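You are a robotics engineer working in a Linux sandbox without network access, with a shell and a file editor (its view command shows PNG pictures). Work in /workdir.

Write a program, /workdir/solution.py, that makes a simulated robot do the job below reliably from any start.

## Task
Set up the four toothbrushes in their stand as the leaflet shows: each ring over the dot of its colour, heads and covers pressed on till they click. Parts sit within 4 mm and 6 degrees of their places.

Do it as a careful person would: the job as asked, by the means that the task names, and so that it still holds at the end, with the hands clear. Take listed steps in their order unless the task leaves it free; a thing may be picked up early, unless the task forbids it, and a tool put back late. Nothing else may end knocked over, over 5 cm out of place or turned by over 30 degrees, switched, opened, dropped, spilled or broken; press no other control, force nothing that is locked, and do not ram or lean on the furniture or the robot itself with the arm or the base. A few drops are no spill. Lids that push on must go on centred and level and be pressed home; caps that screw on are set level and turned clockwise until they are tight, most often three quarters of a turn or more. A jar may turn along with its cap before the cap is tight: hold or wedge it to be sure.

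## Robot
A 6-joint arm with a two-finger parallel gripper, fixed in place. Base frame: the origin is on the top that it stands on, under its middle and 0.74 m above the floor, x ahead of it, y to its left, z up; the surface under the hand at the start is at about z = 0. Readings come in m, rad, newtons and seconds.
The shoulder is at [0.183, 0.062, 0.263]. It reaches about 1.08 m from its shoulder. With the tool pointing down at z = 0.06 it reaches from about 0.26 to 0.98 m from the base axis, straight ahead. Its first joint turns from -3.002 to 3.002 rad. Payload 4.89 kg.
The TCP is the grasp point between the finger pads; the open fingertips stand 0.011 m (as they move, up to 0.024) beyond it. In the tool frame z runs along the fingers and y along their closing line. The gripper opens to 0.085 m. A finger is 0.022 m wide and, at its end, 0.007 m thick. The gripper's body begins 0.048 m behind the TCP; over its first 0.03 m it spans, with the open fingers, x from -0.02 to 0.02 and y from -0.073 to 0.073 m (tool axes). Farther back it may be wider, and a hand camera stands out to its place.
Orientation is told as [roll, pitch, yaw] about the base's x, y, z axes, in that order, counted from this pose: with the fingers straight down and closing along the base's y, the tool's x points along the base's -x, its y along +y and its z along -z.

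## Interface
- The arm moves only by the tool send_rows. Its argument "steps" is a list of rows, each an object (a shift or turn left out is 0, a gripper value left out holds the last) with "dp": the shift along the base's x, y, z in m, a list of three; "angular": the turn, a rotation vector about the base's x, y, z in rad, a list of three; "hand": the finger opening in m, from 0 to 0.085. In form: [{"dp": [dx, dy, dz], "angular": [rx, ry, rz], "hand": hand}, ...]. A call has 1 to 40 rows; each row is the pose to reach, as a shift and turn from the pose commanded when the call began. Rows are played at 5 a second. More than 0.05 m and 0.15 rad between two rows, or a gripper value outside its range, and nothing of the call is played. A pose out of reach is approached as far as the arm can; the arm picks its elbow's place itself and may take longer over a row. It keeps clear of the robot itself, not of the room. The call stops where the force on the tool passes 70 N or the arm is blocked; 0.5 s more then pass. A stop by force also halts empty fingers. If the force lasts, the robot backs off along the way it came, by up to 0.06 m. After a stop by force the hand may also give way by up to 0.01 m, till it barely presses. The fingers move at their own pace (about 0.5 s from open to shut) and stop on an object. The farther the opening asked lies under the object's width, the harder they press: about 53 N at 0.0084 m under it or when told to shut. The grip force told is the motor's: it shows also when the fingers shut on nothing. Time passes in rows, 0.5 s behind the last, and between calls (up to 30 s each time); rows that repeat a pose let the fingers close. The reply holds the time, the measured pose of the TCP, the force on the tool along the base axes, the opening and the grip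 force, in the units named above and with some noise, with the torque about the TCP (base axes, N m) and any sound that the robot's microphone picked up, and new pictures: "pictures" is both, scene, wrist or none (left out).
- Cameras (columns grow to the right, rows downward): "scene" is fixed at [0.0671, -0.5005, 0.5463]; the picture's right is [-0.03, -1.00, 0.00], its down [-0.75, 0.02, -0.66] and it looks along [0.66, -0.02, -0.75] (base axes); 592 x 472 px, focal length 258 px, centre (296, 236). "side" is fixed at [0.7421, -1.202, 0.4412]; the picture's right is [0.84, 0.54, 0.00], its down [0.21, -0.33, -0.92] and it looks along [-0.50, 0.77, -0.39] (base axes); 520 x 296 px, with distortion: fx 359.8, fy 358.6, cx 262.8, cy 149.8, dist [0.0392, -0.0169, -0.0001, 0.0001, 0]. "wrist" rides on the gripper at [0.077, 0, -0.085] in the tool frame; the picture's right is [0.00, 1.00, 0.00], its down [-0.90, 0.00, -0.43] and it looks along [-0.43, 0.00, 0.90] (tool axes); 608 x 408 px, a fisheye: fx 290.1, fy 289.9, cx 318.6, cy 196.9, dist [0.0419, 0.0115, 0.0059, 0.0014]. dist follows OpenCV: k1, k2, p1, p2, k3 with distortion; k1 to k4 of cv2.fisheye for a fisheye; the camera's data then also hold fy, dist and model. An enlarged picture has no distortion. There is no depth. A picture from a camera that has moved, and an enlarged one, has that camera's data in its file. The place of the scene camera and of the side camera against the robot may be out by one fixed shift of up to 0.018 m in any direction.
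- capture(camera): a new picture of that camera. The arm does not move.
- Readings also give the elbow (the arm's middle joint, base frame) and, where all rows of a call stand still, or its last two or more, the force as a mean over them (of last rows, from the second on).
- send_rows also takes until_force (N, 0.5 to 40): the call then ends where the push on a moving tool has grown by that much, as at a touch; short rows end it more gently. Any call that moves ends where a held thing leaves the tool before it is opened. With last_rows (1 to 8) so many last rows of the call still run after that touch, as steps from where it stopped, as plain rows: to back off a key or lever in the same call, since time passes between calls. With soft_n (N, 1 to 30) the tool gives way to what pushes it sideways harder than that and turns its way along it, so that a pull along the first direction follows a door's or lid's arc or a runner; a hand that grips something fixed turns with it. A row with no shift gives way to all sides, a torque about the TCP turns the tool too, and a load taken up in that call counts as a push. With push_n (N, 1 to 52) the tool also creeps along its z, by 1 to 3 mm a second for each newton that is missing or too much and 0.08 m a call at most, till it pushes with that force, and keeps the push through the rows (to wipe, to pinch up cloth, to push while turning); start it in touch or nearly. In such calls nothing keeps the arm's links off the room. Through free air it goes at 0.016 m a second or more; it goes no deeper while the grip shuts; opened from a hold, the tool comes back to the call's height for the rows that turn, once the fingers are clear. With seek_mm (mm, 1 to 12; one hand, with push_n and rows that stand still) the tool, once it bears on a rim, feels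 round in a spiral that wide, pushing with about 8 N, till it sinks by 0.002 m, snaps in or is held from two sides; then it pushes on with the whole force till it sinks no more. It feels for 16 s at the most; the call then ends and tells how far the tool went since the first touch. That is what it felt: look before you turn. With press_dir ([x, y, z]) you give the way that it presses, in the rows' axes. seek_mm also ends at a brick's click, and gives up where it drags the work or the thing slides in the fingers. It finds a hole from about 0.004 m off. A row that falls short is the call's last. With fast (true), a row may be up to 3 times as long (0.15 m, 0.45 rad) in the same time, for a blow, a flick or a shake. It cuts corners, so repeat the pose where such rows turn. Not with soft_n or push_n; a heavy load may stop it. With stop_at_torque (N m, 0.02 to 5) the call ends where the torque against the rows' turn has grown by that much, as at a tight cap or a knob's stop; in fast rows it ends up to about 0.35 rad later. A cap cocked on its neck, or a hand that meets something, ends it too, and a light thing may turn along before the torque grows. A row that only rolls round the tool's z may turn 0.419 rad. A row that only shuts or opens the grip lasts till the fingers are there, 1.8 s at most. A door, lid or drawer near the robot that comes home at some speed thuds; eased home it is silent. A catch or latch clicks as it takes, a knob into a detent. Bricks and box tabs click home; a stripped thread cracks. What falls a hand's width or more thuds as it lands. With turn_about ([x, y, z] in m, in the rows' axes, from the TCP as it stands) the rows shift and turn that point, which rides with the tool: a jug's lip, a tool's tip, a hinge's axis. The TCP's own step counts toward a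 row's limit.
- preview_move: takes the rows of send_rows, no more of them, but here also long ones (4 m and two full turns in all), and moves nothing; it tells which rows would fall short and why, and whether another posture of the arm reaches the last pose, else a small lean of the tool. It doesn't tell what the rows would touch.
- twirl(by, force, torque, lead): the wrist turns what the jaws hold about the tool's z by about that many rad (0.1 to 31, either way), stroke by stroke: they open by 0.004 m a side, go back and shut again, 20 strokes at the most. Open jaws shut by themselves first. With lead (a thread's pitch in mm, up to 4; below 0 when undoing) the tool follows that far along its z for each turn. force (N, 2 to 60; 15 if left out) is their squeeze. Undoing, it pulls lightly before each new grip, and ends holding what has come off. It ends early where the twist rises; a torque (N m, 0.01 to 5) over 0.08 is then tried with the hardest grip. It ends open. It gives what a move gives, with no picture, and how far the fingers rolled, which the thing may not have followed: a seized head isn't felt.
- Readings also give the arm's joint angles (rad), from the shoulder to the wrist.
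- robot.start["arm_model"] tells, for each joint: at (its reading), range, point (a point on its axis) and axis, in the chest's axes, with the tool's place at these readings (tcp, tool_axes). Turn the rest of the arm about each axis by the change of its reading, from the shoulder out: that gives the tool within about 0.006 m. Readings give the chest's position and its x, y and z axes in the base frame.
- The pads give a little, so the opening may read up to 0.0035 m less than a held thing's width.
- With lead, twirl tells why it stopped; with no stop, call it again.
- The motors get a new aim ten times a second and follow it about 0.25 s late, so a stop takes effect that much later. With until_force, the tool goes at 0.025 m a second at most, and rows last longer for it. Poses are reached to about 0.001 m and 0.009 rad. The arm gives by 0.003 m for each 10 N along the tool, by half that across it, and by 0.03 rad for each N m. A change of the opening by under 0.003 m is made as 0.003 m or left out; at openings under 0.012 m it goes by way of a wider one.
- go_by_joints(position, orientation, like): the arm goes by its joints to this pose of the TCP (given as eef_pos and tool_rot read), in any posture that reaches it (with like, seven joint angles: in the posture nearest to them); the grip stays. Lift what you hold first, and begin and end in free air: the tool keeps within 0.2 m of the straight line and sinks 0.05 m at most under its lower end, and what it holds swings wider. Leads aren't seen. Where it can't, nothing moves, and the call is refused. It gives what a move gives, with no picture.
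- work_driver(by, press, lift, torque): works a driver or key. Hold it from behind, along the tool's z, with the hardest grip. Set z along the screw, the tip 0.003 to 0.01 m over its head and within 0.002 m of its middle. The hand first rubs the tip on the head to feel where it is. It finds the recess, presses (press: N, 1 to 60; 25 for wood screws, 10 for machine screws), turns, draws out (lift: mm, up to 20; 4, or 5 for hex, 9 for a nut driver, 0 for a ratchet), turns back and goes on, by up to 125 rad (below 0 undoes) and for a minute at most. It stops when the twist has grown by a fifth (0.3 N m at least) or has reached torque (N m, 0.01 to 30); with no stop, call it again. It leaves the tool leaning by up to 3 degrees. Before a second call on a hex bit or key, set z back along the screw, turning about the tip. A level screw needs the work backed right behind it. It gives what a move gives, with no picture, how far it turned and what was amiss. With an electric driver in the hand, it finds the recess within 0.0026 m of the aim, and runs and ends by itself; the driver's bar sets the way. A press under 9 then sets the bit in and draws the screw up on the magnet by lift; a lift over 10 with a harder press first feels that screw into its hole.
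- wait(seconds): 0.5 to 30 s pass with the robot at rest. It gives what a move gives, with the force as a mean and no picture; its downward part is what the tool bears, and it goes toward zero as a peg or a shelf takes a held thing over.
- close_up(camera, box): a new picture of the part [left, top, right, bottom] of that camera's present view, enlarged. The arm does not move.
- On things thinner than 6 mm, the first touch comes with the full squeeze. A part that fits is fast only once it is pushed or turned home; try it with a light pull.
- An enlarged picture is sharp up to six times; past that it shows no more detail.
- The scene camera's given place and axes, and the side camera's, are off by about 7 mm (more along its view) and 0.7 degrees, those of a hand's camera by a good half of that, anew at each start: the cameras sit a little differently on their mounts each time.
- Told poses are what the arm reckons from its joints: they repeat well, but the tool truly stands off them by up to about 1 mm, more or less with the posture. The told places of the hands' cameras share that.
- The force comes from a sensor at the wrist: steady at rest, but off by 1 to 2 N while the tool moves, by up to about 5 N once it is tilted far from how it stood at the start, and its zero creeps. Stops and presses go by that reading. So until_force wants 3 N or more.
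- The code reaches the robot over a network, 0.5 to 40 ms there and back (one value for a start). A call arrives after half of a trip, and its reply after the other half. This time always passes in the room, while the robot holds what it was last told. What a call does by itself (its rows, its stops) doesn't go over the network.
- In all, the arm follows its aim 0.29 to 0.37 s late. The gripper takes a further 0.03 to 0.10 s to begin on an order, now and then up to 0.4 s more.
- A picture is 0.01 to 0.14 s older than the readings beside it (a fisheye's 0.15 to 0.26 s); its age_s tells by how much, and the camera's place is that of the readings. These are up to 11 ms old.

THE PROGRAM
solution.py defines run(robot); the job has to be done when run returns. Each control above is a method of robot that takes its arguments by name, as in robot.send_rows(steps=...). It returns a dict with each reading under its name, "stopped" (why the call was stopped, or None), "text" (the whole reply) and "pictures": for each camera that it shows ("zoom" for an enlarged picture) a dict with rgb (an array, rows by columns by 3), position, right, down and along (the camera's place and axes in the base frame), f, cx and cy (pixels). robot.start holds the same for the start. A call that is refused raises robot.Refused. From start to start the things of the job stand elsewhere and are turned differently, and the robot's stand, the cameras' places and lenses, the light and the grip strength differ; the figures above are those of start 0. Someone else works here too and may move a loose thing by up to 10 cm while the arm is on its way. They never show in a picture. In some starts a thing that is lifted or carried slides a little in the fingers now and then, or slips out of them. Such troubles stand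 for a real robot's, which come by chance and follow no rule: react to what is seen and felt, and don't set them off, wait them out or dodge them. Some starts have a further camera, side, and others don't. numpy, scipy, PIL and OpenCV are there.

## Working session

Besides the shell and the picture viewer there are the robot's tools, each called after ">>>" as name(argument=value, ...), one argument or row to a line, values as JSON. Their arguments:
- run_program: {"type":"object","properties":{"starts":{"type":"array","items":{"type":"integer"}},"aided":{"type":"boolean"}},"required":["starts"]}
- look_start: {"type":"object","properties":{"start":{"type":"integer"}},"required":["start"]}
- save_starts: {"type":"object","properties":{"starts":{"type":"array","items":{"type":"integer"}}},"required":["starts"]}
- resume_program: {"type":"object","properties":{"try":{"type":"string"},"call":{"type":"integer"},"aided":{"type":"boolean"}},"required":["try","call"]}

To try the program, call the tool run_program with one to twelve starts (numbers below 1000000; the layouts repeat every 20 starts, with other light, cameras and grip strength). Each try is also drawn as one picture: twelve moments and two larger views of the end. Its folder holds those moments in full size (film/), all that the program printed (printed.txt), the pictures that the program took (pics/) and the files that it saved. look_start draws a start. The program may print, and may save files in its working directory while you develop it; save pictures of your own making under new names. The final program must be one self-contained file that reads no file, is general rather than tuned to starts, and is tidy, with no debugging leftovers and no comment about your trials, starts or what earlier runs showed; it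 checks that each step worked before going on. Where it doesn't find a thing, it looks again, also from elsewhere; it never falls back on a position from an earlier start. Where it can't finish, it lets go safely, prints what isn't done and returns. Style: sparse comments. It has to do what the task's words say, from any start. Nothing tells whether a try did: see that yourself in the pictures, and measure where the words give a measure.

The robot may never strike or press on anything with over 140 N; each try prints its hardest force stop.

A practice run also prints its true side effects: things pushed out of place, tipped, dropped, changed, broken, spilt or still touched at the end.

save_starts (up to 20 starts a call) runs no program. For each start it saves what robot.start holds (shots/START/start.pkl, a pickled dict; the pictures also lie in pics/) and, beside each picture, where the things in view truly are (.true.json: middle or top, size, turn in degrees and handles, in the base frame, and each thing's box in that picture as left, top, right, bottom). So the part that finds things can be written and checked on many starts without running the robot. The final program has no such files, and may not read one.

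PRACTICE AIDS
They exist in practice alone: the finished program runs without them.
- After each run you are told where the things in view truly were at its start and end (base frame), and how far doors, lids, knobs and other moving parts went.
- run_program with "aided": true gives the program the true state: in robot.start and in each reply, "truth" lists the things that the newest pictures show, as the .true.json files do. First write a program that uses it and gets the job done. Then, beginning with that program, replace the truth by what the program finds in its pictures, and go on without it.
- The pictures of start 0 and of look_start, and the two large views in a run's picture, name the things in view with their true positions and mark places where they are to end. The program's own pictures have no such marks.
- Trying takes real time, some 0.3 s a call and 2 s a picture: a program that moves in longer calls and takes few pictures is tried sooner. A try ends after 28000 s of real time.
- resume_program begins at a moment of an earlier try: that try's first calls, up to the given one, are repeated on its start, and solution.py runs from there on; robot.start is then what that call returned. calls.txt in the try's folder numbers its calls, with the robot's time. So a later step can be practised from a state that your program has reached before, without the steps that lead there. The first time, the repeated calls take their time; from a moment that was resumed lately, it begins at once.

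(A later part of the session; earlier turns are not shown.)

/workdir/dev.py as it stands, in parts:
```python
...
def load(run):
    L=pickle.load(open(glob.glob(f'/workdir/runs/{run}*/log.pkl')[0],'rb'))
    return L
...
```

```bash
cd /workdir && cat src/a_head.py src/b_geom.py src/e_room.py src/f_arm.py
```

```text
"""Sets up four toothbrushes in their stand: handles, rings, heads, covers."""
import itertools
from contextlib import suppress
from dataclasses import dataclass

import cv2
import numpy as np
from scipy.interpolate import interp1d
from scipy.optimize import least_squares
from scipy.spatial.transform import Rotation

MM = 0.001
DEG = np.pi / 180
X, Y, Z = np.eye(3)
DOWN = np.diag([-1.0, 1.0, -1.0])


# ---------------------------------------------------------------- geometry

def unit(v):
    return v / np.maximum(np.linalg.norm(v, axis=-1, keepdims=True), 1e-12)


def wrap(angle):
    return (angle + np.pi) % (2 * np.pi) - np.pi


def turn(vector):
    return cv2.Rodrigues(np.asarray(vector, float))[0]


def turn_of(matrix):
    return Rotation.from_matrix(matrix).as_rotvec()


def tool_axes(yaw, lean=0.0, roll=0.0):
    return turn(Z * yaw) @ turn(Y * lean) @ turn(X * roll) @ DOWN


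def tool_angles(axes):
    return Rotation.from_matrix(axes @ DOWN).as_euler('ZYX')


class Pose:
    """A rigid placement. A part's origin is its foot, z its axis and x its face."""

    def __init__(self, p=(0, 0, 0), R=np.eye(3)):
        self.p, self.R = np.array(p, float), R

    def __call__(self, points):
        return np.asarray(points) @ self.R.T + self.p

    def __matmul__(self, other):
        return Pose(self(other.p), self.R @ other.R)

    def inverse(self):
        return Pose(-self.R.T @ self.p, self.R.T)

    def shifted(self, by):
        return Pose(self.p + by, self.R)

    def spun(self, angle):
        return Pose(self.p, self.R @ turn(Z * angle))

    def at(self, height):
        return self.p + self.R[:, 2] * height

    def swung(self, pivot, vector):
        R = turn(vector)
        return Pose(pivot + R @ (self.p - pivot), R @ self.R)

    @property
    def yaw(self):
        return np.arctan2(self.R[1, 0], self.R[0, 0])

    @property
    def heading(self):
        """The direction in which z leans."""
        return np.arctan2(self.R[1, 2], self.R[0, 2])

    @property
    def tilt(self):
        return np.arccos(np.clip(self.R[2, 2], -1, 1))


def upright(point, yaw=0.0):
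    return Pose(point, turn(Z * yaw))


def apart(a, b):
    """How far two poses differ, a turn counting as the way of a point 3 cm out."""
    return np.linalg.norm(a.p - b.p) + 0.03 * np.linalg.norm(turn_of(a.R @ b.R.T))


def lattice(reach, step, axes=(X, Y)):
    ticks = np.arange(-np.floor(reach / step), np.floor(reach / step) + 1) * step
    return np.array(list(itertools.product(ticks, repeat=len(axes)))) @ np.array(axes)


def combine(*shifts):
    """Every sum of one shift from each list."""
    return sum(np.array(column) for column in zip(*itertools.product(*shifts)))


# ---------------------------------------------------------------- room for the hand

class Block:
    """An upright prism with a rounded rectangle for its plan; with `wall`, only a wall that thick."""

    def __init__(self, place, half, corner, top, wall=None):
        self.place, self.half, self.corner, self.top, self.wall = place, np.array(half), corner, top, wall

    def beside(self, points):
        q = np.abs(((points - self.place.p) @ self.place.R)[..., :2]) - self.half + self.corner
        way = np.linalg.norm(np.maximum(q, 0), axis=-1) + np.minimum(q.max(-1), 0) - self.corner
        return np.maximum(way, -way - self.wall) if self.wall else way


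def post(point, radius, top):
    return Block(upright(point), (radius, radius), radius, top)


def clearance(points, blocks):
    """The least distance from the points to the blocks; the last two axes are points and xyz."""
    least = np.full(points.shape[:-2], np.inf)
    for block in blocks:
        least = np.minimum(least, np.maximum(block.beside(points), points[..., 2] - block.top).min(-1))
    return least


def rise_needed(points, blocks, margin):
    """How far the points must rise to pass over the blocks."""
    rise = np.full(points.shape[:-2], -np.inf)
    for block in blocks:
        under = np.where(block.beside(points) < margin, block.top - points[..., 2], -np.inf)
        rise = np.maximum(rise, under.max(-1))
    return rise


def hand_points(opening):
    """Points on the fingers, the gripper's body, the camera and the wrist, in the tool frame."""
    w, tip = opening / 2 / MM, finger_tip(opening) / MM
    levels = ((0, w, w + 7, 11), (6, w, w + 7, 11), (13, w, w + 8, 11), (22, w, w + 13, 11),
              (36, w, w + 27, 13), (50, w, w + 34, 16), (70, 0, (w + 104) / 2, 19), (86, 0, 70, 20))
    points = [(x, side * y, tip - back) for back, inner, outer, half in levels for side in (1, -1)
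              for y in np.linspace(inner, outer, 4 if back < 10 else 2 + back // 18)
              for x in np.linspace(-half, half, 7 if back < 10 else 3)]
    points += [(40 * np.cos(a), 40 * np.sin(a), z) for a in np.arange(12) * np.pi / 6 for z in (-90, -130, -180)]
    for profile in (((45, -108), (60, -90), (88, -76), (100, -98)), ((-30, -76), (-57, -76), (-57, -120))):
        points += [(x, y, z) for x, z in np.linspace(profile[:-1], profile[1:], 4).reshape(-1, 2)
                   for y in np.linspace(-22, 22, 6)]
    return np.array(points) * MM


def body_points(shape, pose):
    """Points on a part's hull."""
    a = np.arange(8) * np.pi / 4
    return pose([(shape.radius * np.cos(t), shape.radius * np.sin(t), z)
                 for t in a for z in np.linspace(0, shape.length, 5)])


# ---------------------------------------------------------------- the arm

class Trouble(Exception):
    """A step did not work."""


class Dropped(Trouble):
    """The held part left the fingers."""


class HemmedIn(Trouble):
    """The hand has no room to take the part where it is."""


class Missing(Trouble):
    """A search of the whole top did not find the part."""


class Arm:
    SHIFT_STEP, TURN_STEP = MM, 0.5 * DEG

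    def __init__(self, robot):
        self.robot = robot
        start, model = robot.start, robot.start['arm_model']
        self.moving = [i for i, axis in enumerate(model['axis']) if np.any(axis)]
        chest = Pose(start['chest position'], np.array(start['chest axes']).T)
        self.rest = np.array(model['at'])[self.moving]
        self.limits = np.array(model['range'])[self.moving].T
        self.pivots = chest(np.array(model['point'])[self.moving])
        self.axes = unit(np.array(model['axis'])[self.moving]) @ chest.R.T
        self.rest_tool = chest @ Pose(model['tcp'], np.array(model['tool_axes']).T)
        self.mount, self.opening, self.clicks = np.zeros(6), min(start['gripper_width'], 0.085), 0
        self.read(start)
        self.aim = self.tool
        self.eye = View(start['pictures']['wrist'])
        self.eye_in_tool = self.tool.inverse() @ self.eye.told

    def read(self, reply):
        self.tool = Pose(reply['eef_pos'], Rotation.from_euler('xyz', reply['tool_rot']).as_matrix() @ DOWN)
        self.joints = np.array(reply['joint angles'])[self.moving]
        self.force = np.array(reply['contact_force'])
        self.width, self.stopped = reply['gripper_width'], reply.get('stopped')
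        self.clicks += any(word in str(reply.get('heard')) for word in ('snap', 'click'))
        return reply

    def chain(self, joints):
        """The tool's pose, its Jacobian and the joints' places at these joint angles."""
        R, p, pivots, axes = np.eye(3), np.zeros(3), [], []
        for pivot, axis, angle in zip(self.pivots, self.axes, joints - self.rest):
            pivots.append(R @ pivot + p)
            axes.append(R @ axis)
            R = R @ turn(axis * angle)
            p = pivots[-1] - R @ pivot
        tool, pivots, axes = Pose(p, R) @ self.rest_tool, np.array(pivots), np.array(axes)
        return tool, np.hstack([np.cross(axes, tool.p - pivots), axes]).T, pivots

    def solve(self, goal):
        """The joint angles for a pose, or None where the arm cannot comfortably take it."""
        bearing = np.arctan2(*(goal.p - self.pivots[0])[1::-1])
        joints = np.array([bearing - 0.2, 0.3, 1.5, 1.8, np.pi / 2, 0.0])
        joints[5] = joints[0] - tool_angles(goal.R)[0]
        low, high = self.limits[0] + 0.06, self.limits[1] - 0.06
        low[2], high[2] = low[2] + 0.22, high[2] - 0.035
        for _ in range(25):
            tool, jacobian, _ = self.chain(joints)
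            error = np.r_[goal.p - tool.p, turn_of(goal.R @ tool.R.T)]
            if np.abs(error).max() < 5e-4:
                joints[5] = wrap(joints[5])
                return joints if low[5] < joints[5] < high[5] else None
            step = np.linalg.solve(jacobian.T @ jacobian + 1e-5 * np.eye(6), jacobian.T @ error)
            joints = joints + step / max(1.0, 2 * np.abs(step).max())
            joints[:5] = np.clip(joints[:5], low[:5], high[:5])
        return None

    def easy_yaw(self, point):
        """The yaw that leaves the last joint in the middle of its range there."""
        return np.arctan2(*(point - self.pivots[0])[1::-1]) - 0.2

    def within_reach(self, point):
        return 0.2 < np.linalg.norm((point - self.pivots[0])[:2]) < 1.05

    def reaches(self, *poses):
        """Whether the arm can take all the poses; near its own base the robot is asked about the last."""
        if any(self.solve(pose) is None for pose in poses):
            return False
        goal = poses[-1]
        if np.linalg.norm((goal.p - self.pivots[0])[:2]) > 0.33:
            return True
        return 'fall short' not in self.robot.preview_move(steps=[self.row(pose) for pose in poses[-2:]])['text']

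    def row(self, pose):
        return {'dp': (pose.p - self.aim.p).tolist(), 'angular': turn_of(pose.R @ self.aim.R.T).tolist()}

    def send(self, poses, **options):
        """Plays the poses as rows. Returns the reply."""
        while True:
            rows = [{**self.row(pose), 'hand': self.opening} for pose in poses[:40]]
            count = next((i for i, row in enumerate(rows) if np.linalg.norm(row['angular']) > 2.8), len(rows))
            try:
                reply = self.read(self.robot.send_rows(steps=rows[:count], **options))
            except self.robot.Refused as refusal:
                raise Trouble('the arm refused a move') from refusal
            self.aim, poses = poses[count - 1], poses[count:]
            if reply['stopped'] or (poses and np.linalg.norm(self.aim.p - self.tool.p) > 0.01):
                self.aim, poses = self.tool, []
            if 'left the tool' in (reply['stopped'] or ''):
                raise Dropped('it slipped out of the fingers')
            if not poses:
                return reply

    def follow(self, corners, step=0.04, hold=2, **options):
        """Goes through the poses by straight lines; tells whether it got to the last."""
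        poses, last = [], self.aim
        for corner in corners:
            twist = turn_of(corner.R @ last.R.T)
            count = int(max(np.linalg.norm(corner.p - last.p) / step, np.linalg.norm(twist) / 0.14)) + 1
            poses += [Pose(last.p + (corner.p - last.p) * t, turn(twist * t) @ last.R)
                      for t in np.arange(1, count + 1) / count]
            last = corner
        reply = self.send(poses + [last] * hold, **options)
        self.aim = self.tool
        return not reply['stopped'] and np.linalg.norm(self.tool.p - last.p) < 4 * MM

    def unwind(self, point, height=0.47):
        """Where straight lines get nowhere: rises, and goes by the joints into its usual posture over the point."""
        self.follow([self.tool.shifted(Z * max(0.0, height - self.tool.p[2]))])
        yaw = self.easy_yaw(point)
        goal, like = Pose([*point[:2], height], tool_axes(yaw)), np.zeros(7)
        if self.tool.p[2] > height - 0.05 and self.solve(goal) is not None:
            like[self.moving] = self.solve(goal)
            with suppress(self.robot.Refused):
                self.read(self.robot.go_by_joints(position=goal.p.tolist(), orientation=[0, 0, yaw],
                                                  like=like.tolist()))
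            self.aim = self.tool

    def settle(self, goal, lever):
        """Puts the point `lever` of the tool exactly in place. The arm moves in whole steps of
        shift and turn, so a slight tilt makes up what lies between two shifts."""
        for gain in (1, 0.75, 0.75):
            twist = turn_of(goal.R @ self.tool.R.T)
            turns = np.vstack([np.zeros(3), np.round(twist / self.TURN_STEP) + lattice(1, 1)]) * self.TURN_STEP
            left = goal(lever) - self.tool(lever) - np.cross(turns, self.tool.R @ lever)
            shifts = np.round(left / self.SHIFT_STEP) * self.SHIFT_STEP
            cost = np.linalg.norm(np.hstack([(left - shifts)[:, :2], 0.012 * (turns - twist)]), axis=1)
            best = cost.argmin()
            if cost[0] < cost[best] + 0.1 * MM and not shifts[0, :2].any() and abs(shifts[0, 2]) < 1.5 * MM:
                return
            self.shift(gain * shifts[best], gain * turns[best])

    def shift(self, by, twist=np.zeros(3)):
        return self.send([Pose(self.aim.p + by, turn(twist) @ self.aim.R)] * 2)

    def grip(self, opening):
        self.opening = opening
        self.send([self.aim] * 3)

    def picture(self, points=None):
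        """A wrist picture, enlarged round the points if any are given."""
        if points is None:
            picture = self.robot.capture(camera='wrist')['pictures']['wrist']
        else:
            self.eye.told = self.tool @ self.eye_in_tool
            pixels = self.eye.remount(self.mount).project(points)
            half = np.clip(np.ptp(pixels, axis=0).max() / 2 + 6, 34, 200)
            middle = np.clip((pixels.min(0) + pixels.max(0)) / 2, half, self.eye.size - half)
            box = [int(v) for v in (*(middle - half), *(middle + half))]
            picture = self.robot.close_up(camera='wrist', box=box)['pictures']['zoom']
        return View(picture, self.mount, self.tool, self.width)
```

```bash
cd /workdir && ls runs/047_start295 && sed -n 20,45p runs/047_start295/calls.txt | cut -c1-260; cat runs/047_start295/printed.txt; for s in 286 288 298 296; do echo == $s; grep -n -i -E "stop|left the" runs/047_start$s/calls.txt | cut -c1-200 | head; done
```

```text
calls.txt
film
film.png
pics
printed.txt
solution.py
20 44.1 s send_rows
21 44.1 s close_up
22 47.2 s send_rows
23 47.2 s close_up
24 53.3 s send_rows
25 56.3 s send_rows
26 56.3 s close_up
27 57.3 s send_rows
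28 61.4 s send_rows
29 62.8 s send_rows
30 64.8 s send_rows
31 69.5 s send_rows
32 73.8 s send_rows
33 75.2 s send_rows
34 76.3 s send_rows
35 79.5 s send_rows
36 79.5 s capture
37 82.6 s send_rows
38 82.6 s capture
39 87.2 s send_rows
40 87.3 s capture
41 91.6 s send_rows
42 93.0 s send_rows
43 93.1 s close_up
44 96.2 s send_rows
45 97.6 s send_rows
The handle of the blue brush is not done: it was not found.
The ring of the blue brush is not done: it was not put on.
The head of the blue brush is not done: it was not put on.
The cover of the blue brush is not done: it was not put on.
== 286
== 288
== 298
== 296
```

```bash
cd /workdir; ls runs/047_start295/film; ls shots | head -30; python3 - <<'E'
import json,glob
for n in (15,0,1):
    fs=glob.glob(f'/workdir/shots/{n}/**/*.true.json',recursive=True)
    print(fs)
    t=json.load(open([f for f in fs if 'scene' in f][0]))
    t=t if isinstance(t,list) else t.get('things',t)
    for x in t:
        if not any(k in str(x.get('name')) for k in ('ring','head','cover','handle ')): print(x)
E
```

```text
00_0s.png
01_47s.png
02_92s.png
03_198s.png
04_334s.png
05_537s.png
06_950s.png
07_1361s.png
08_1769s.png
09_2110s.png
10_2486s.png
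11_2891s.png
0
1
10
100
101
102
103
104
105
106
107
108
109
11
110
111
112
113
114
115
116
117
118
119
12
120
121
122
123
124
['/workdir/shots/15/pics/000_wrist.true.json', '/workdir/shots/15/pics/000_side.true.json', '/workdir/shots/15/pics/000_scene.true.json']
{'name': 'toothbrush stand', 'centre': [0.345, -0.506, 0.018], 'size': [0.25, 0.076, 0.036], 'yaw': -20.0, 'tilt': 0, 'foot_top_z': [0.0, 0.036], 'box': [325, 317, 372, 423]}
{'name': 'toothbrush handle', 'centre': [0.227, -0.842, 0.078], 'size': [0.027, 0.027, 0.147], 'yaw': 77.0, 'tilt': 0, 'foot_top_z': [0.004, 0.151], 'box': [222, 318, 242, 329]}
{'name': 'toothbrush handle', 'centre': [0.241, -0.783, 0.078], 'size': [0.027, 0.027, 0.147], 'yaw': 77.0, 'tilt': 0, 'foot_top_z': [0.004, 0.151], 'box': [244, 322, 261, 335]}
{'name': 'toothbrush handle', 'centre': [0.254, -0.725, 0.078], 'size': [0.027, 0.027, 0.147], 'yaw': 77.0, 'tilt': 0, 'foot_top_z': [0.004, 0.151], 'box': [266, 326, 280, 340]}
{'name': 'toothbrush handle', 'centre': [0.267, -0.666, 0.078], 'size': [0.027, 0.027, 0.147], 'yaw': 77.0, 'tilt': 0, 'foot_top_z': [0.004, 0.151], 'box': [288, 331, 299, 345]}
['/workdir/shots/0/pics/000_wrist.true.json', '/workdir/shots/0/pics/000_side.true.json', '/workdir/shots/0/pics/000_scene.true.json']
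{'name': 'toothbrush stand', 'centre': [0.351, -0.481, 0.018], 'size': [0.25, 0.076, 0.036], 'yaw': -157.0, 'tilt': 0, 'foot_top_z': [0.0, 0.036], 'box': [254, 245, 325, 354]}
{'name': 'toothbrush handle', 'centre': [0.247, -0.88, 0.078], 'size': [0.027, 0.027, 0.147], 'yaw': 90.0, 'tilt': 0, 'foot_top_z': [0.004, 0.151], 'box': [477, 305, 530, 343]}
{'name': 'toothbrush handle', 'centre': [0.247, -0.82, 0.078], 'size': [0.027, 0.027, 0.147], 'yaw': 90.0, 'tilt': 0, 'foot_top_z': [0.004, 0.151], 'box': [448, 306, 494, 344]}
{'name': 'toothbrush handle', 'centre': [0.247, -0.76, 0.078], 'size': [0.027, 0.027, 0.147], 'yaw': 90.0, 'tilt': 0, 'foot_top_z': [0.004, 0.151], 'box': [418, 306, 457, 344]}
{'name': 'toothbrush handle', 'centre': [0.247, -0.7, 0.078], 'size': [0.027, 0.027, 0.147], 'yaw': 90.0, 'tilt': 0, 'foot_top_z': [0.004, 0.151], 'box': [388, 307, 420, 345]}
['/workdir/shots/1/pics/000_wrist.true.json', '/workdir/shots/1/pics/000_side.true.json', '/workdir/shots/1/pics/000_scene.true.json']
{'name': 'toothbrush stand', 'centre': [0.238, -0.542, 0.018], 'size': [0.25, 0.076, 0.036], 'yaw': 73.0, 'tilt': 0, 'foot_top_z': [0.0, 0.036], 'box': [267, 294, 367, 329]}
{'name': 'toothbrush handle', 'centre': [0.197, -0.93, 0.078], 'size': [0.027, 0.027, 0.147], 'yaw': 90.0, 'tilt': 0, 'foot_top_z': [0.004, 0.151], 'box': [130, 326, 166, 347]}
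{'name': 'toothbrush handle', 'centre': [0.197, -0.87, 0.078], 'size': [0.027, 0.027, 0.147], 'yaw': 90.0, 'tilt': 0, 'foot_top_z': [0.004, 0.151], 'box': [161, 318, 191, 339]}
{'name': 'toothbrush handle', 'centre': [0.197, -0.81, 0.078], 'size': [0.027, 0.027, 0.147], 'yaw': 90.0, 'tilt': 0, 'foot_top_z': [0.004, 0.151], 'box': [191, 310, 215, 332]}
{'name': 'toothbrush handle', 'centre': [0.197, -0.75, 0.078], 'size': [0.027, 0.027, 0.147], 'yaw': 90.0, 'tilt': 0, 'foot_top_z': [0.004, 0.151], 'box': [219, 302, 239, 325]}
```

View /workdir/runs/047_start295/film.png

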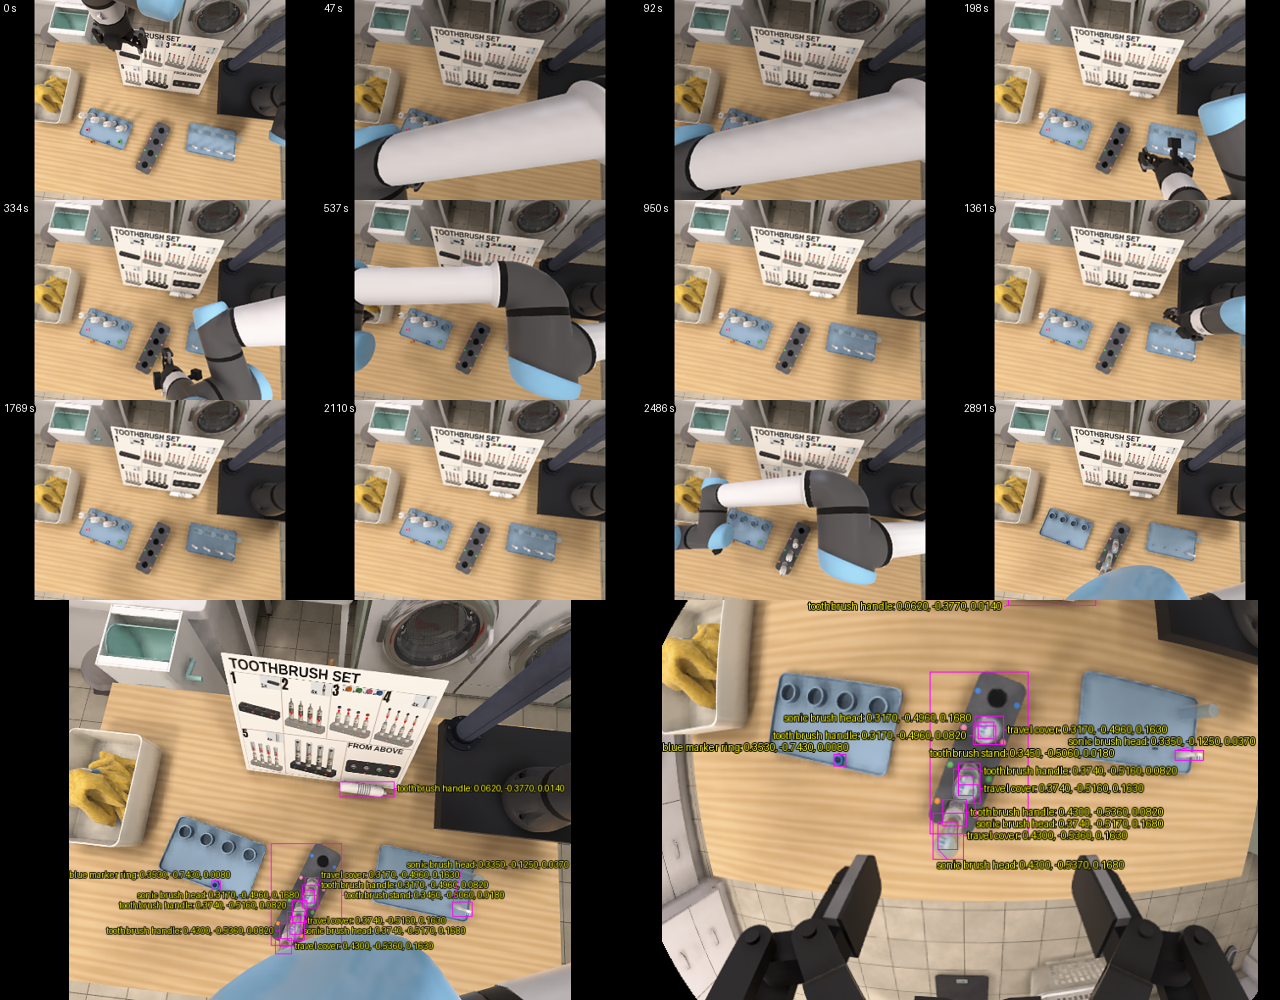

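```bash
cd /workdir && python3 - <<'E'
import cv2,numpy as np
ims=[cv2.imread(f'runs/047_start295/film/{n}.png') for n in ('02_92s','03_198s','04_334s','05_537s')]
print(ims[0].shape)
cv2.imwrite('v/a.png',np.vstack([np.hstack(ims[:2]),np.hstack(ims[2:])]))
E
ls runs/047_start295/pics | head -70 | tr '\n' ' '; sed -n 45,135p runs/047_start295/calls.txt | tr '\n' ';'
```

```text
(400, 640, 3)
000_scene.json 000_scene.png 000_side.json 000_side.png 000_wrist.json 000_wrist.png 002_wrist.json 002_wrist.png 005_zoom.json 005_zoom.png 007_zoom.json 007_zoom.png 010_zoom.json 010_zoom.png 013_zoom.json 013_zoom.png 015_zoom.json 015_zoom.png 019_wrist.json 019_wrist.png 020_zoom.json 020_zoom.png 023_wrist.json 023_wrist.png 024_zoom.json 024_zoom.png 026_zoom.json 026_zoom.png 029_zoom.json 029_zoom.png 033_zoom.json 033_zoom.png 046_wrist.json 046_wrist.png 049_wrist.json 049_wrist.png 051_wrist.json 051_wrist.png 055_zoom.json 055_zoom.png 059_zoom.json 059_zoom.png 062_zoom.json 062_zoom.png 065_zoom.json 065_zoom.png 070_zoom.json 070_zoom.png 073_zoom.json 073_zoom.png 077_zoom.json 077_zoom.png 080_zoom.json 080_zoom.png 083_zoom.json 083_zoom.png 085_zoom.json 085_zoom.png 090_zoom.json 090_zoom.png 094_zoom.json 094_zoom.png 102_zoom.json 102_zoom.png 108_zoom.json 108_zoom.png 113_zoom.json 113_zoom.png 116_zoom.json 116_zoom.png 45 97.6 s send_rows;46 97.7 s close_up;47 99.0 s send_rows;48 102.2 s send_rows;49 102.3 s close_up;50 106.3 s send_rows;51 106.3 s close_up;52 107.2 s send_rows;53 110.7 s send_rows;54 112.1 s send_rows;55 112.1 s close_up;56 114.2 s send_rows;57 115.5 s send_rows;58 115.6 s close_up;59 147.2 s send_rows;60 148.6 s send_rows;61 148.6 s close_up;62 150.7 s send_rows;63 152.1 s send_rows;64 152.1 s close_up;65 185.3 s send_rows;66 185.3 s close_up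;67 189.6 s send_rows;68 189.7 s close_up;69 194.4 s send_rows;70 198.1 s send_rows;71 199.5 s send_rows;72 199.5 s close_up;73 199.6 s preview_move;74 201.6 s send_rows;75 203.0 s send_rows;76 203.0 s close_up;77 233.0 s preview_move;78 233.1 s preview_move;79 233.1 s preview_move;80 233.1 s preview_move;81 233.1 s preview_move;82 239.8 s send_rows;83 239.8 s close_up;84 239.9 s preview_move;85 239.9 s preview_move;86 239.9 s preview_move;87 246.6 s send_rows;88 246.6 s close_up;89 251.5 s send_rows;90 257.2 s send_rows;91 260.0 s send_rows;92 260.1 s close_up;93 264.8 s send_rows;94 268.4 s send_rows;95 268.4 s close_up;96 273.4 s send_rows;97 275.8 s send_rows;98 277.2 s send_rows;99 277.2 s close_up;100 279.3 s send_rows;101 280.7 s send_rows;102 280.8 s close_up;103 316.4 s send_rows;104 316.4 s close_up;105 321.1 s send_rows;106 324.0 s send_rows;107 324.0 s close_up;108 329.1 s send_rows;109 333.7 s send_rows;110 336.6 s send_rows;111 336.6 s close_up;112 341.3 s send_rows;113 344.1 s send_rows;114 344.2 s close_up;115 349.1 s send_rows;116 352.6 s send_rows;117 354.0 s send_rows;118 354.0 s close_up;119 356.7 s send_rows;120 358.1 s send_rows;121 358.1 s close_up;122 392.8 s send_rows;123 392.8 s close_up;124 397.7 s send_rows;125 397.7 s close_up;126 402.9 s send_rows;127 407.8 s send_rows;128 407.8 s close_up;129 412.5 s send_rows;130 412.5 s close_up;131 417.6 s send_rows;132 423.3 s send_rows;133 424.4 s send_rows;134 425.8 s send_rows;135 425.8 s close_up;
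```

View /workdir/v/a.png

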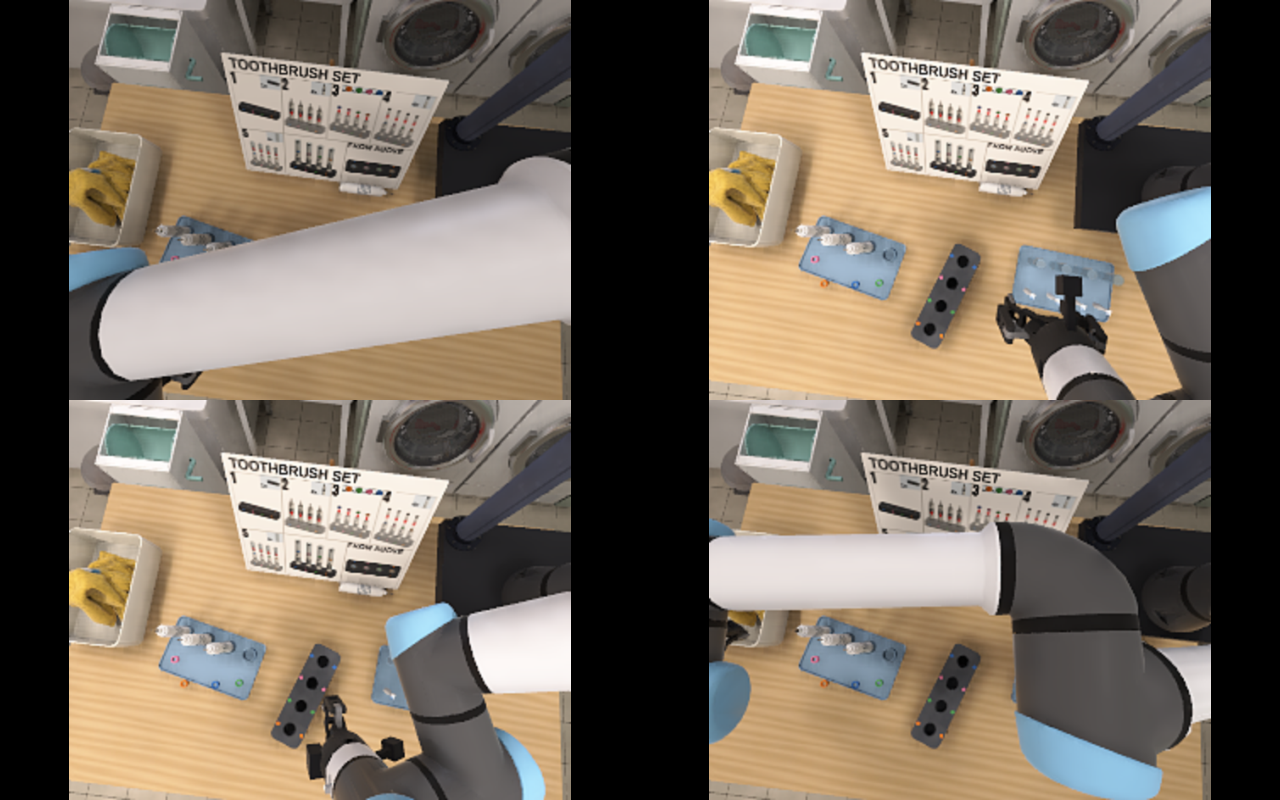

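```bash
cd /workdir && cat src/c_shapes.py src/d_view.py
```

```text
# ---------------------------------------------------------------- the parts (mm)

# The stand and the trays face along x, like the parts in them.
HOLES = np.array([(0, y, 8) for y in (-90, -30, 30, 90)]) * MM
DOTS = HOLES[:, None] + np.array([(31.5, 0, 28.2), (-31.5, 0, 28.2)]) * MM
SIDE_DOTS = HOLES[:, None] + np.array([(38, 0, 10), (-38, 0, 10)]) * MM
STAND_HALF, TRAY_HALF = np.array([38, 125]) * MM, np.array([75, 125]) * MM
TRAY_FLOOR, TRAY_RIM, TRAY_WALL, CUP_TOP, TALLEST = np.array([4.4, 11.6, 2.4, 24, 208]) * MM
BACK_ROW, FRONT_ROW = (np.array([(x, y, 4.4) for y in (-90, -30, 30, 90)]) * MM for x in (-38, 38))
COLOURS = {'blue': (75, 135, 210), 'pink': (230, 135, 170), 'green': (90, 180, 95), 'orange': (240, 135, 45)}


class Shape:
    """Round pieces (foot, axis, length, r0, r1, bore), circles and lines, in a thing's frame."""

    def __init__(self, length, radius, clear=False):
        self.length, self.radius, self.clear = length * MM, radius * MM, clear
        self.pieces, self.circles, self.lines = [], [], []

    def piece(self, z0, z1, r0, r1=None, bore=0.0, foot=(0, 0, 0), axis=Z):
        r1 = r0 if r1 is None else r1
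        self.pieces.append(((foot + axis * z0) * MM, axis, (z1 - z0) * MM, r0 * MM, r1 * MM, bore * MM))

    def circle(self, z, r, foot=(0, 0, 0), axis=Z, weight=1.0):
        self.circles.append(((foot + axis * z) * MM, axis, r * MM, weight))

    def rectangle(self, z, half, corner):
        for a, b, side in ((0, 1, 1), (0, 1, -1), (1, 0, 1), (1, 0, -1)):
            ends = np.full((2, 3), float(z))
            ends[:, a], ends[:, b] = (corner - half[a], half[a] - corner), side * half[b]
            self.lines.append(ends * MM)


def make_stand():
    s = Shape(36, 0, clear=True)
    for dot in DOTS.reshape(-1, 3):
        s.circle(0, 4.6, dot / MM)
    return s


def make_tray():
    s = Shape(11.6, 0, clear=True)
    s.rectangle(11.6, TRAY_HALF / MM, 16)
    s.rectangle(11.6, (TRAY_HALF - TRAY_WALL) / MM, 16)
    return s


def make_handle():
    s = Shape(147, 13.6)
    for piece in ((0, 83, 13.6), (83, 112, 13.6, 13), (112, 117, 10.2), (117, 118, 10.2, 9.2),
                  (118, 126, 5.5), (126, 127, 5.5, 4.5), (127, 146.2, 2), (146.2, 147, 2, 1.35)):
        s.piece(*piece)
    for z, r in ((112, 13), (117, 10.2), (118, 9.2), (126, 5.5), (127, 4.5)):
        s.circle(z, r)
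    s.circle(146.2, 2, weight=3)
    s.circle(147, 1.35, weight=3)
    return s


def make_ring():
    s = Shape(8.3, 9.35)
    s.piece(0, 8.3, 9.35, bore=5.95)
    for z, r in itertools.product((0, 8.3), (5.95, 9.35)):
        s.circle(z, r)
    return s


def make_stem(foot_weight):
    """As much of a head as looks the same from all sides."""
    s = Shape(65.5, 6.6)
    for piece in ((0, 23, 6.6), (23, 30, 6.6, 5.35), (30, 37, 5.35, 4.3), (37, 43.5, 4.3, 3.4), (43.5, 54, 3.4)):
        s.piece(*piece)
    s.circle(0, 6.6, weight=foot_weight)
    return s


def make_head():
    s, disc = make_stem(3), np.array([0, 0, 58.6])
    s.piece(-2.7, 1.95, 6.5, foot=disc, axis=X)
    s.circle(-2.7, 6.5, disc, X, weight=1.5)
    s.circle(1.95, 6.5, disc, X, weight=1.5)
    for count, r in ((11, 4.37), (5, 1.82)):
        for a in np.arange(count) * 2 * np.pi / count:
            foot = disc + r * np.array([0, np.cos(a), np.sin(a)])
            s.piece(1.95, 7.9, 1.0, foot=foot, axis=X)
            s.circle(7.9, 1.0, foot, X, weight=0.5)
    return s


def make_cover():
    s = Shape(86, 13, clear=True)
    s.piece(0, 84.5, 12.95)
    s.piece(0, 82.4, 10.6)
    for z, r, weight in ((0, 12.95, 1), (0, 10.6, 1), (82.5, 10.55, 2), (84.6, 12.55, 1.5), (86.1, 10.2, 1)):
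        s.circle(z, r, weight=weight)
    return s


STAND, TRAY, STEM = make_stand(), make_tray(), make_stem(1)
SHAPES = {'handle': make_handle(), 'ring': make_ring(), 'head': make_head(), 'cover': make_cover()}


def laid(shape):
    """The pose of a shape that lies along x with its middle over the origin."""
    return Pose((-shape.length / 2, 0, shape.radius), turn(Y * np.pi / 2))


def finger_tip(opening):
    """How far the fingertips stand beyond the TCP."""
    return np.sqrt((57.5 * MM) ** 2 - (opening / 2 - 5.5 * MM) ** 2) - 33 * MM


# ---------------------------------------------------------------- pictures

class View:
    """A picture with its camera; `mount` corrects the told place and axes of the camera."""

    def __init__(self, picture, mount=np.zeros(6), tool=None, opening=0.0):
        self.rgb = np.ascontiguousarray(picture['rgb'])
        self.tool, self.opening = tool, opening
        u, _, vt = np.linalg.svd(np.array([picture[k] for k in ('right', 'down', 'along')], float))
        self.told = Pose(picture['position'], (u @ vt).T)
        self.focal = np.array([picture['f'], picture.get('fy', picture['f'])])
        self.centre = np.array([picture['cx'], picture['cy']]) - 0.5
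        self.model, self.dist = picture.get('model'), picture.get('dist')
        self.size = np.array(self.rgb.shape[1::-1])
        self.tone = np.sqrt(self.rgb.astype(np.float32) + 6)
        self.heed, self.slopes = np.ones(self.rgb.shape[:2], np.float32), {}
        self.remount(mount)

    def remount(self, mount):
        self.pose = self.told @ Pose(mount[3:], turn(mount[:3]))
        return self

    def project(self, points):
        q = (np.asarray(points) - self.pose.p) @ self.pose.R
        r = np.maximum(np.hypot(q[..., 0], q[..., 1]), 1e-9)
        if self.model == 'fisheye':
            t = np.arctan2(r, q[..., 2])
            gain = t * np.polyval([*self.dist[3::-1], 1], t * t) / r
        else:
            gain = 1 / np.maximum(q[..., 2], 1e-6)
            if self.dist is not None:
                gain = gain * np.polyval([self.dist[1], self.dist[0], 1], np.minimum(r * gain, 1.2) ** 2)
        return q[..., :2] * gain[..., None] * self.focal + self.centre

    def inside(self, pixels, border=2):
        return ((pixels >= border) & (pixels <= self.size - 1 - border)).all(-1)

    def scale(self, point):
        """Pixels for each metre at that point."""
        across = unit(np.cross(point - self.pose.p, self.pose.R[:, 1])) * MM
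        return np.linalg.norm(self.project(point + across) - self.project(point)) / MM

    def overlook(self, points):
        """From now on, edges within the hull of these points do not count."""
        hull = cv2.convexHull(self.project(points).round().astype(np.int32))
        cv2.fillConvexPoly(self.heed, hull, 0)
        cv2.polylines(self.heed, [hull], True, 0, 4)
        self.slopes.clear()

    def colours(self, points):
        return sample(self.rgb, self.project(points)).astype(float)

    def behind_fingers(self, points):
        if self.tool is None:
            return np.zeros(points.shape[:-1], bool)
        w, tip = self.opening / 2, finger_tip(self.opening)
        eye = self.tool.inverse()(self.pose.p)
        ray = self.tool.inverse()(points) - eye
        ray[np.abs(ray) < 1e-9] = 1e-9
        hidden = np.zeros(points.shape[:-1], bool)
        boxes = [((-0.012, w + 0.0002, tip - 0.039), (0.012, w + 0.012, tip + 0.001)),
                 ((-0.02, w + 0.002, -0.08), (0.02, w + 0.05, tip - 0.038)),
                 ((-0.01, w + 0.002, tip - 0.04), (0.01, w + 0.022, tip - 0.012)),
                 ((-0.03, 0, -0.1), (0.03, 0.07, -0.06))]
        for (low, high), side in itertools.product(boxes, (1, -1)):
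            t = (np.array([low, high])[:, None] * (1, side, 1) - eye) / ray.reshape(-1, 3)
            enter, leave = t.min(0).max(-1), t.max(0).min(-1)
            hidden |= ((enter < leave) & (enter < 1) & (leave > 0)).reshape(hidden.shape)
        return hidden


def sample(image, pixels):
    flat = pixels.reshape(-1, 2).astype(np.float32)
    rows = np.resize(flat, (len(flat) // 1024 + 1, 1024, 2))
    out = cv2.remap(image, rows, None, cv2.INTER_LINEAR)
    return out.reshape(-1, *image.shape[2:])[:len(flat)].reshape(*pixels.shape[:-1], *image.shape[2:])


def hidden_by(shape, pose, points, eye):
    """Which of the points the shape hides from the eye."""
    if shape.clear:
        return np.zeros(len(points), bool)
    start = pose.inverse()(points)
    ray = unit(pose.inverse()(eye) - start)
    foot, axis, length, r0, r1, bore = (np.array(column) for column in zip(*shape.pieces))
    offset = start[:, None] - foot
    s, ds = (offset * axis).sum(-1), ray @ axis.T + 1e-12
    offset, across = offset - s[..., None] * axis, ray[:, None] - ds[..., None] * axis
    a, b = (across ** 2).sum(-1) + 1e-12, (offset * across).sum(-1)

    def chord(radius):
        root = np.sqrt(np.maximum(b * b - a * ((offset ** 2).sum(-1) - radius ** 2), 0))
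        return (-b - root) / a, (-b + root) / a

    ends = np.array([0.05 * MM - s, length - 0.05 * MM - s]) / ds
    enter, leave = chord(np.minimum(r0, r1) - 0.05 * MM)
    enter, leave = np.maximum(np.maximum(enter, ends.min(0)), 0), np.minimum(leave, ends.max(0))
    free = chord(bore + 0.05 * MM)
    through = (bore > 0) & (free[0] <= enter) & (leave <= free[1])
    return ((enter < leave) & ~through).any(-1)


def outline(shape, pose, view, others=()):
    """The edges that the view should show: points, their pixels, normals there and weights."""
    eye = pose.inverse()(view.pose.p)
    points, tangents, weights = [], [], []
    for centre, axis, r, weight in shape.circles:
        a = np.linspace(0, 2 * np.pi, int(np.clip(r * 5000, 8, 40)), endpoint=False)[:, None]
        u = unit(np.cross(axis, eye - centre))
        v = np.cross(axis, u)
        points.append(centre + r * (np.cos(a) * u + np.sin(a) * v))
        tangents.append(np.cos(a) * v - np.sin(a) * u)
        weights.append(np.full(len(a), weight))
    for a, b in shape.lines:
        points.append(np.linspace(a, b, 30))
        tangents.append(np.tile(unit(b - a), (30, 1)))
        weights.append(np.ones(30))
    for foot, axis, length, r0, r1, _ in shape.pieces:
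        along = (eye - foot) @ axis
        towards = eye - foot - along * axis
        cosine = (r0 + (r1 - r0) * along / length) / np.linalg.norm(towards)
        if abs(cosine) > 0.9 or length < 2 * MM:
            continue
        count = int(np.clip(length / (2 * MM), 3, 22))
        t = (np.arange(count)[:, None] + 0.5) / count
        for side in (1, -1):
            out = cosine * unit(towards) + side * np.sqrt(1 - cosine ** 2) * np.cross(axis, unit(towards))
            line = length * axis + (r1 - r0) * out
            points.append(foot + r0 * out + t * line)
            tangents.append(np.tile(unit(line), (count, 1)))
            weights.append(np.full(count, 1.5 if r0 > 1.5 * MM else 0.5))
    points, tangents, weights = pose(np.vstack(points)), np.vstack(tangents) @ pose.R.T, np.hstack(weights)
    pixels = view.project(points)
    keep = view.inside(pixels, 6) & ~view.behind_fingers(points)
    for other, place in [(shape, pose), *others]:
        keep &= ~hidden_by(other, place, points, view.pose.p)
    along = unit(view.project(points[keep] + tangents[keep] * 0.1 * MM) - pixels[keep])
    return points[keep], pixels[keep], along[:, ::-1] * (1, -1), weights[keep]


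def edge_strength(view, pixels, normals, blur):
    """0 to 1: how clear an edge with that normal lies at each pixel."""
    blur = round(blur, 1)
    if blur not in view.slopes:
        smooth = cv2.GaussianBlur(view.tone, (0, 0), blur)
        gx, gy = (cv2.Sobel(smooth, cv2.CV_32F, *d, scale=blur / 8) for d in ((1, 0), (0, 1)))
        tensor = np.dstack([(gx * gx).sum(2), (gx * gy).sum(2), (gy * gy).sum(2)])
        view.slopes[blur] = tensor * view.heed[..., None], max(6 * np.median(tensor[..., 0] + tensor[..., 2]), 0.003)
    tensor, floor = view.slopes[blur]
    xx, xy, yy = np.moveaxis(sample(tensor, pixels), -1, 0)
    nx, ny = normals[..., 0], normals[..., 1]
    energy = np.maximum(xx * nx * nx + 2 * xy * nx * ny + yy * ny * ny, 0)
    return energy / (xx + yy + floor) * energy / (xx + yy + 1e-9), energy


def best_fit(fits):
    return max(fits, key=lambda fit: fit[1])


def search(shape, poses, shifts, views, blur, others=()):
    """The pose and shift whose outline lies best on the pictures' edges, and its score."""
    best = (poses[0], 0.0)
    for pose in poses:
        scores = np.zeros(len(shifts))
        for view in views:
            points, _, normals, weights = outline(shape, pose, view, others)
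            if len(points) >= 12:
                sigma = max(1.0, blur * view.scale(pose.at(shape.length / 2)))
                clarity, _ = edge_strength(view, view.project(points + shifts[:, None]), normals, sigma)
                scores += clarity @ weights / weights.sum() / len(views)
        if scores.max() > best[1]:
            best = (pose.shifted(shifts[scores.argmax()]), scores.max())
    return best


def nearest_edges(view, pixels, normals, reach):
    """For each pixel, the way along its normal to the likeliest edge, and that edge's clarity."""
    steps = np.linspace(-2, 2, 33) * reach
    clarity, energy = edge_strength(view, pixels[:, None] + steps[:, None] * normals[:, None],
                                    normals[:, None], float(np.clip(round(reach / 3), 1, 3)))
    left, mid, right = energy[:, :-2], energy[:, 1:-1], energy[:, 2:]
    peaks = (mid > left) & (mid >= right)
    merit = peaks * clarity[:, 1:-1] * mid ** 0.25 * np.exp(-0.5 * (steps[1:-1] / reach) ** 2)
    i, k = np.arange(len(pixels)), merit.argmax(1)
    bend = np.minimum(left[i, k] - 2 * mid[i, k] + right[i, k], -1e-9)
    way = steps[k + 1] + np.clip(0.5 * (left[i, k] - right[i, k]) / bend, -1, 1) * (steps[1] - steps[0])
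    return way, clarity[i, k + 1] * peaks[i, k]


def refine(shape, pose, views, spread, prior=None, frame=np.eye(3), others=()):
    """Fits the outline to the edges. `spread` is how far the pose may lie from the prior:
    three shifts and three turns along the frame's axes. Returns the pose and the share that fits."""
    prior, share = prior or pose, 0.0
    for reach in np.array([1.0, 0.7, 0.5, 0.35, 0.25, 0.2, 0.2]) * MM:
        rows, ways, trust, counts = [], [], [], []
        for view in views:
            points, pixels, normals, weights = outline(shape, pose, view, others)
            if len(points) < 12:
                continue
            scale = view.scale(pose.at(shape.length / 2))
            way, clarity = nearest_edges(view, pixels, normals, max(reach * scale, 1.0))
            slope = np.stack([((view.project(points + 0.1 * MM * e) - pixels) * normals).sum(1)
                              for e in np.eye(3)], 1) / (0.1 * MM * scale)
            rows.append(np.hstack([slope @ frame, np.cross(points - pose.p, slope) @ frame]))
            ways.append(way / scale)
            trust.append(clarity * weights / weights.sum())
            counts.append(np.full(len(way), max(reach, 1.0 / scale)))
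        if not rows:
            return pose, 0.0
        rows, ways, trust, width = np.vstack(rows), np.hstack(ways), np.hstack(trust), np.hstack(counts)
        off = np.r_[(pose.p - prior.p) @ frame, turn_of(pose.R @ prior.R.T) @ frame]
        pull, step = 1 / np.array(spread) ** 2, np.zeros(6)
        for _ in range(4):
            fitting = trust / (1 + (2 * (ways - rows @ step) / width) ** 2) ** 2
            w = fitting * 30 / (width / 2) ** 2
            step = np.linalg.solve(rows.T * w @ rows + np.diag(pull), rows.T @ (w * ways) - pull * off)
        pose = Pose(pose.p + frame @ step[:3], turn(frame @ step[3:]) @ pose.R)
        share = (trust * (np.abs(ways - rows @ step) < width)).sum() / len(views)
    return pose, share
```

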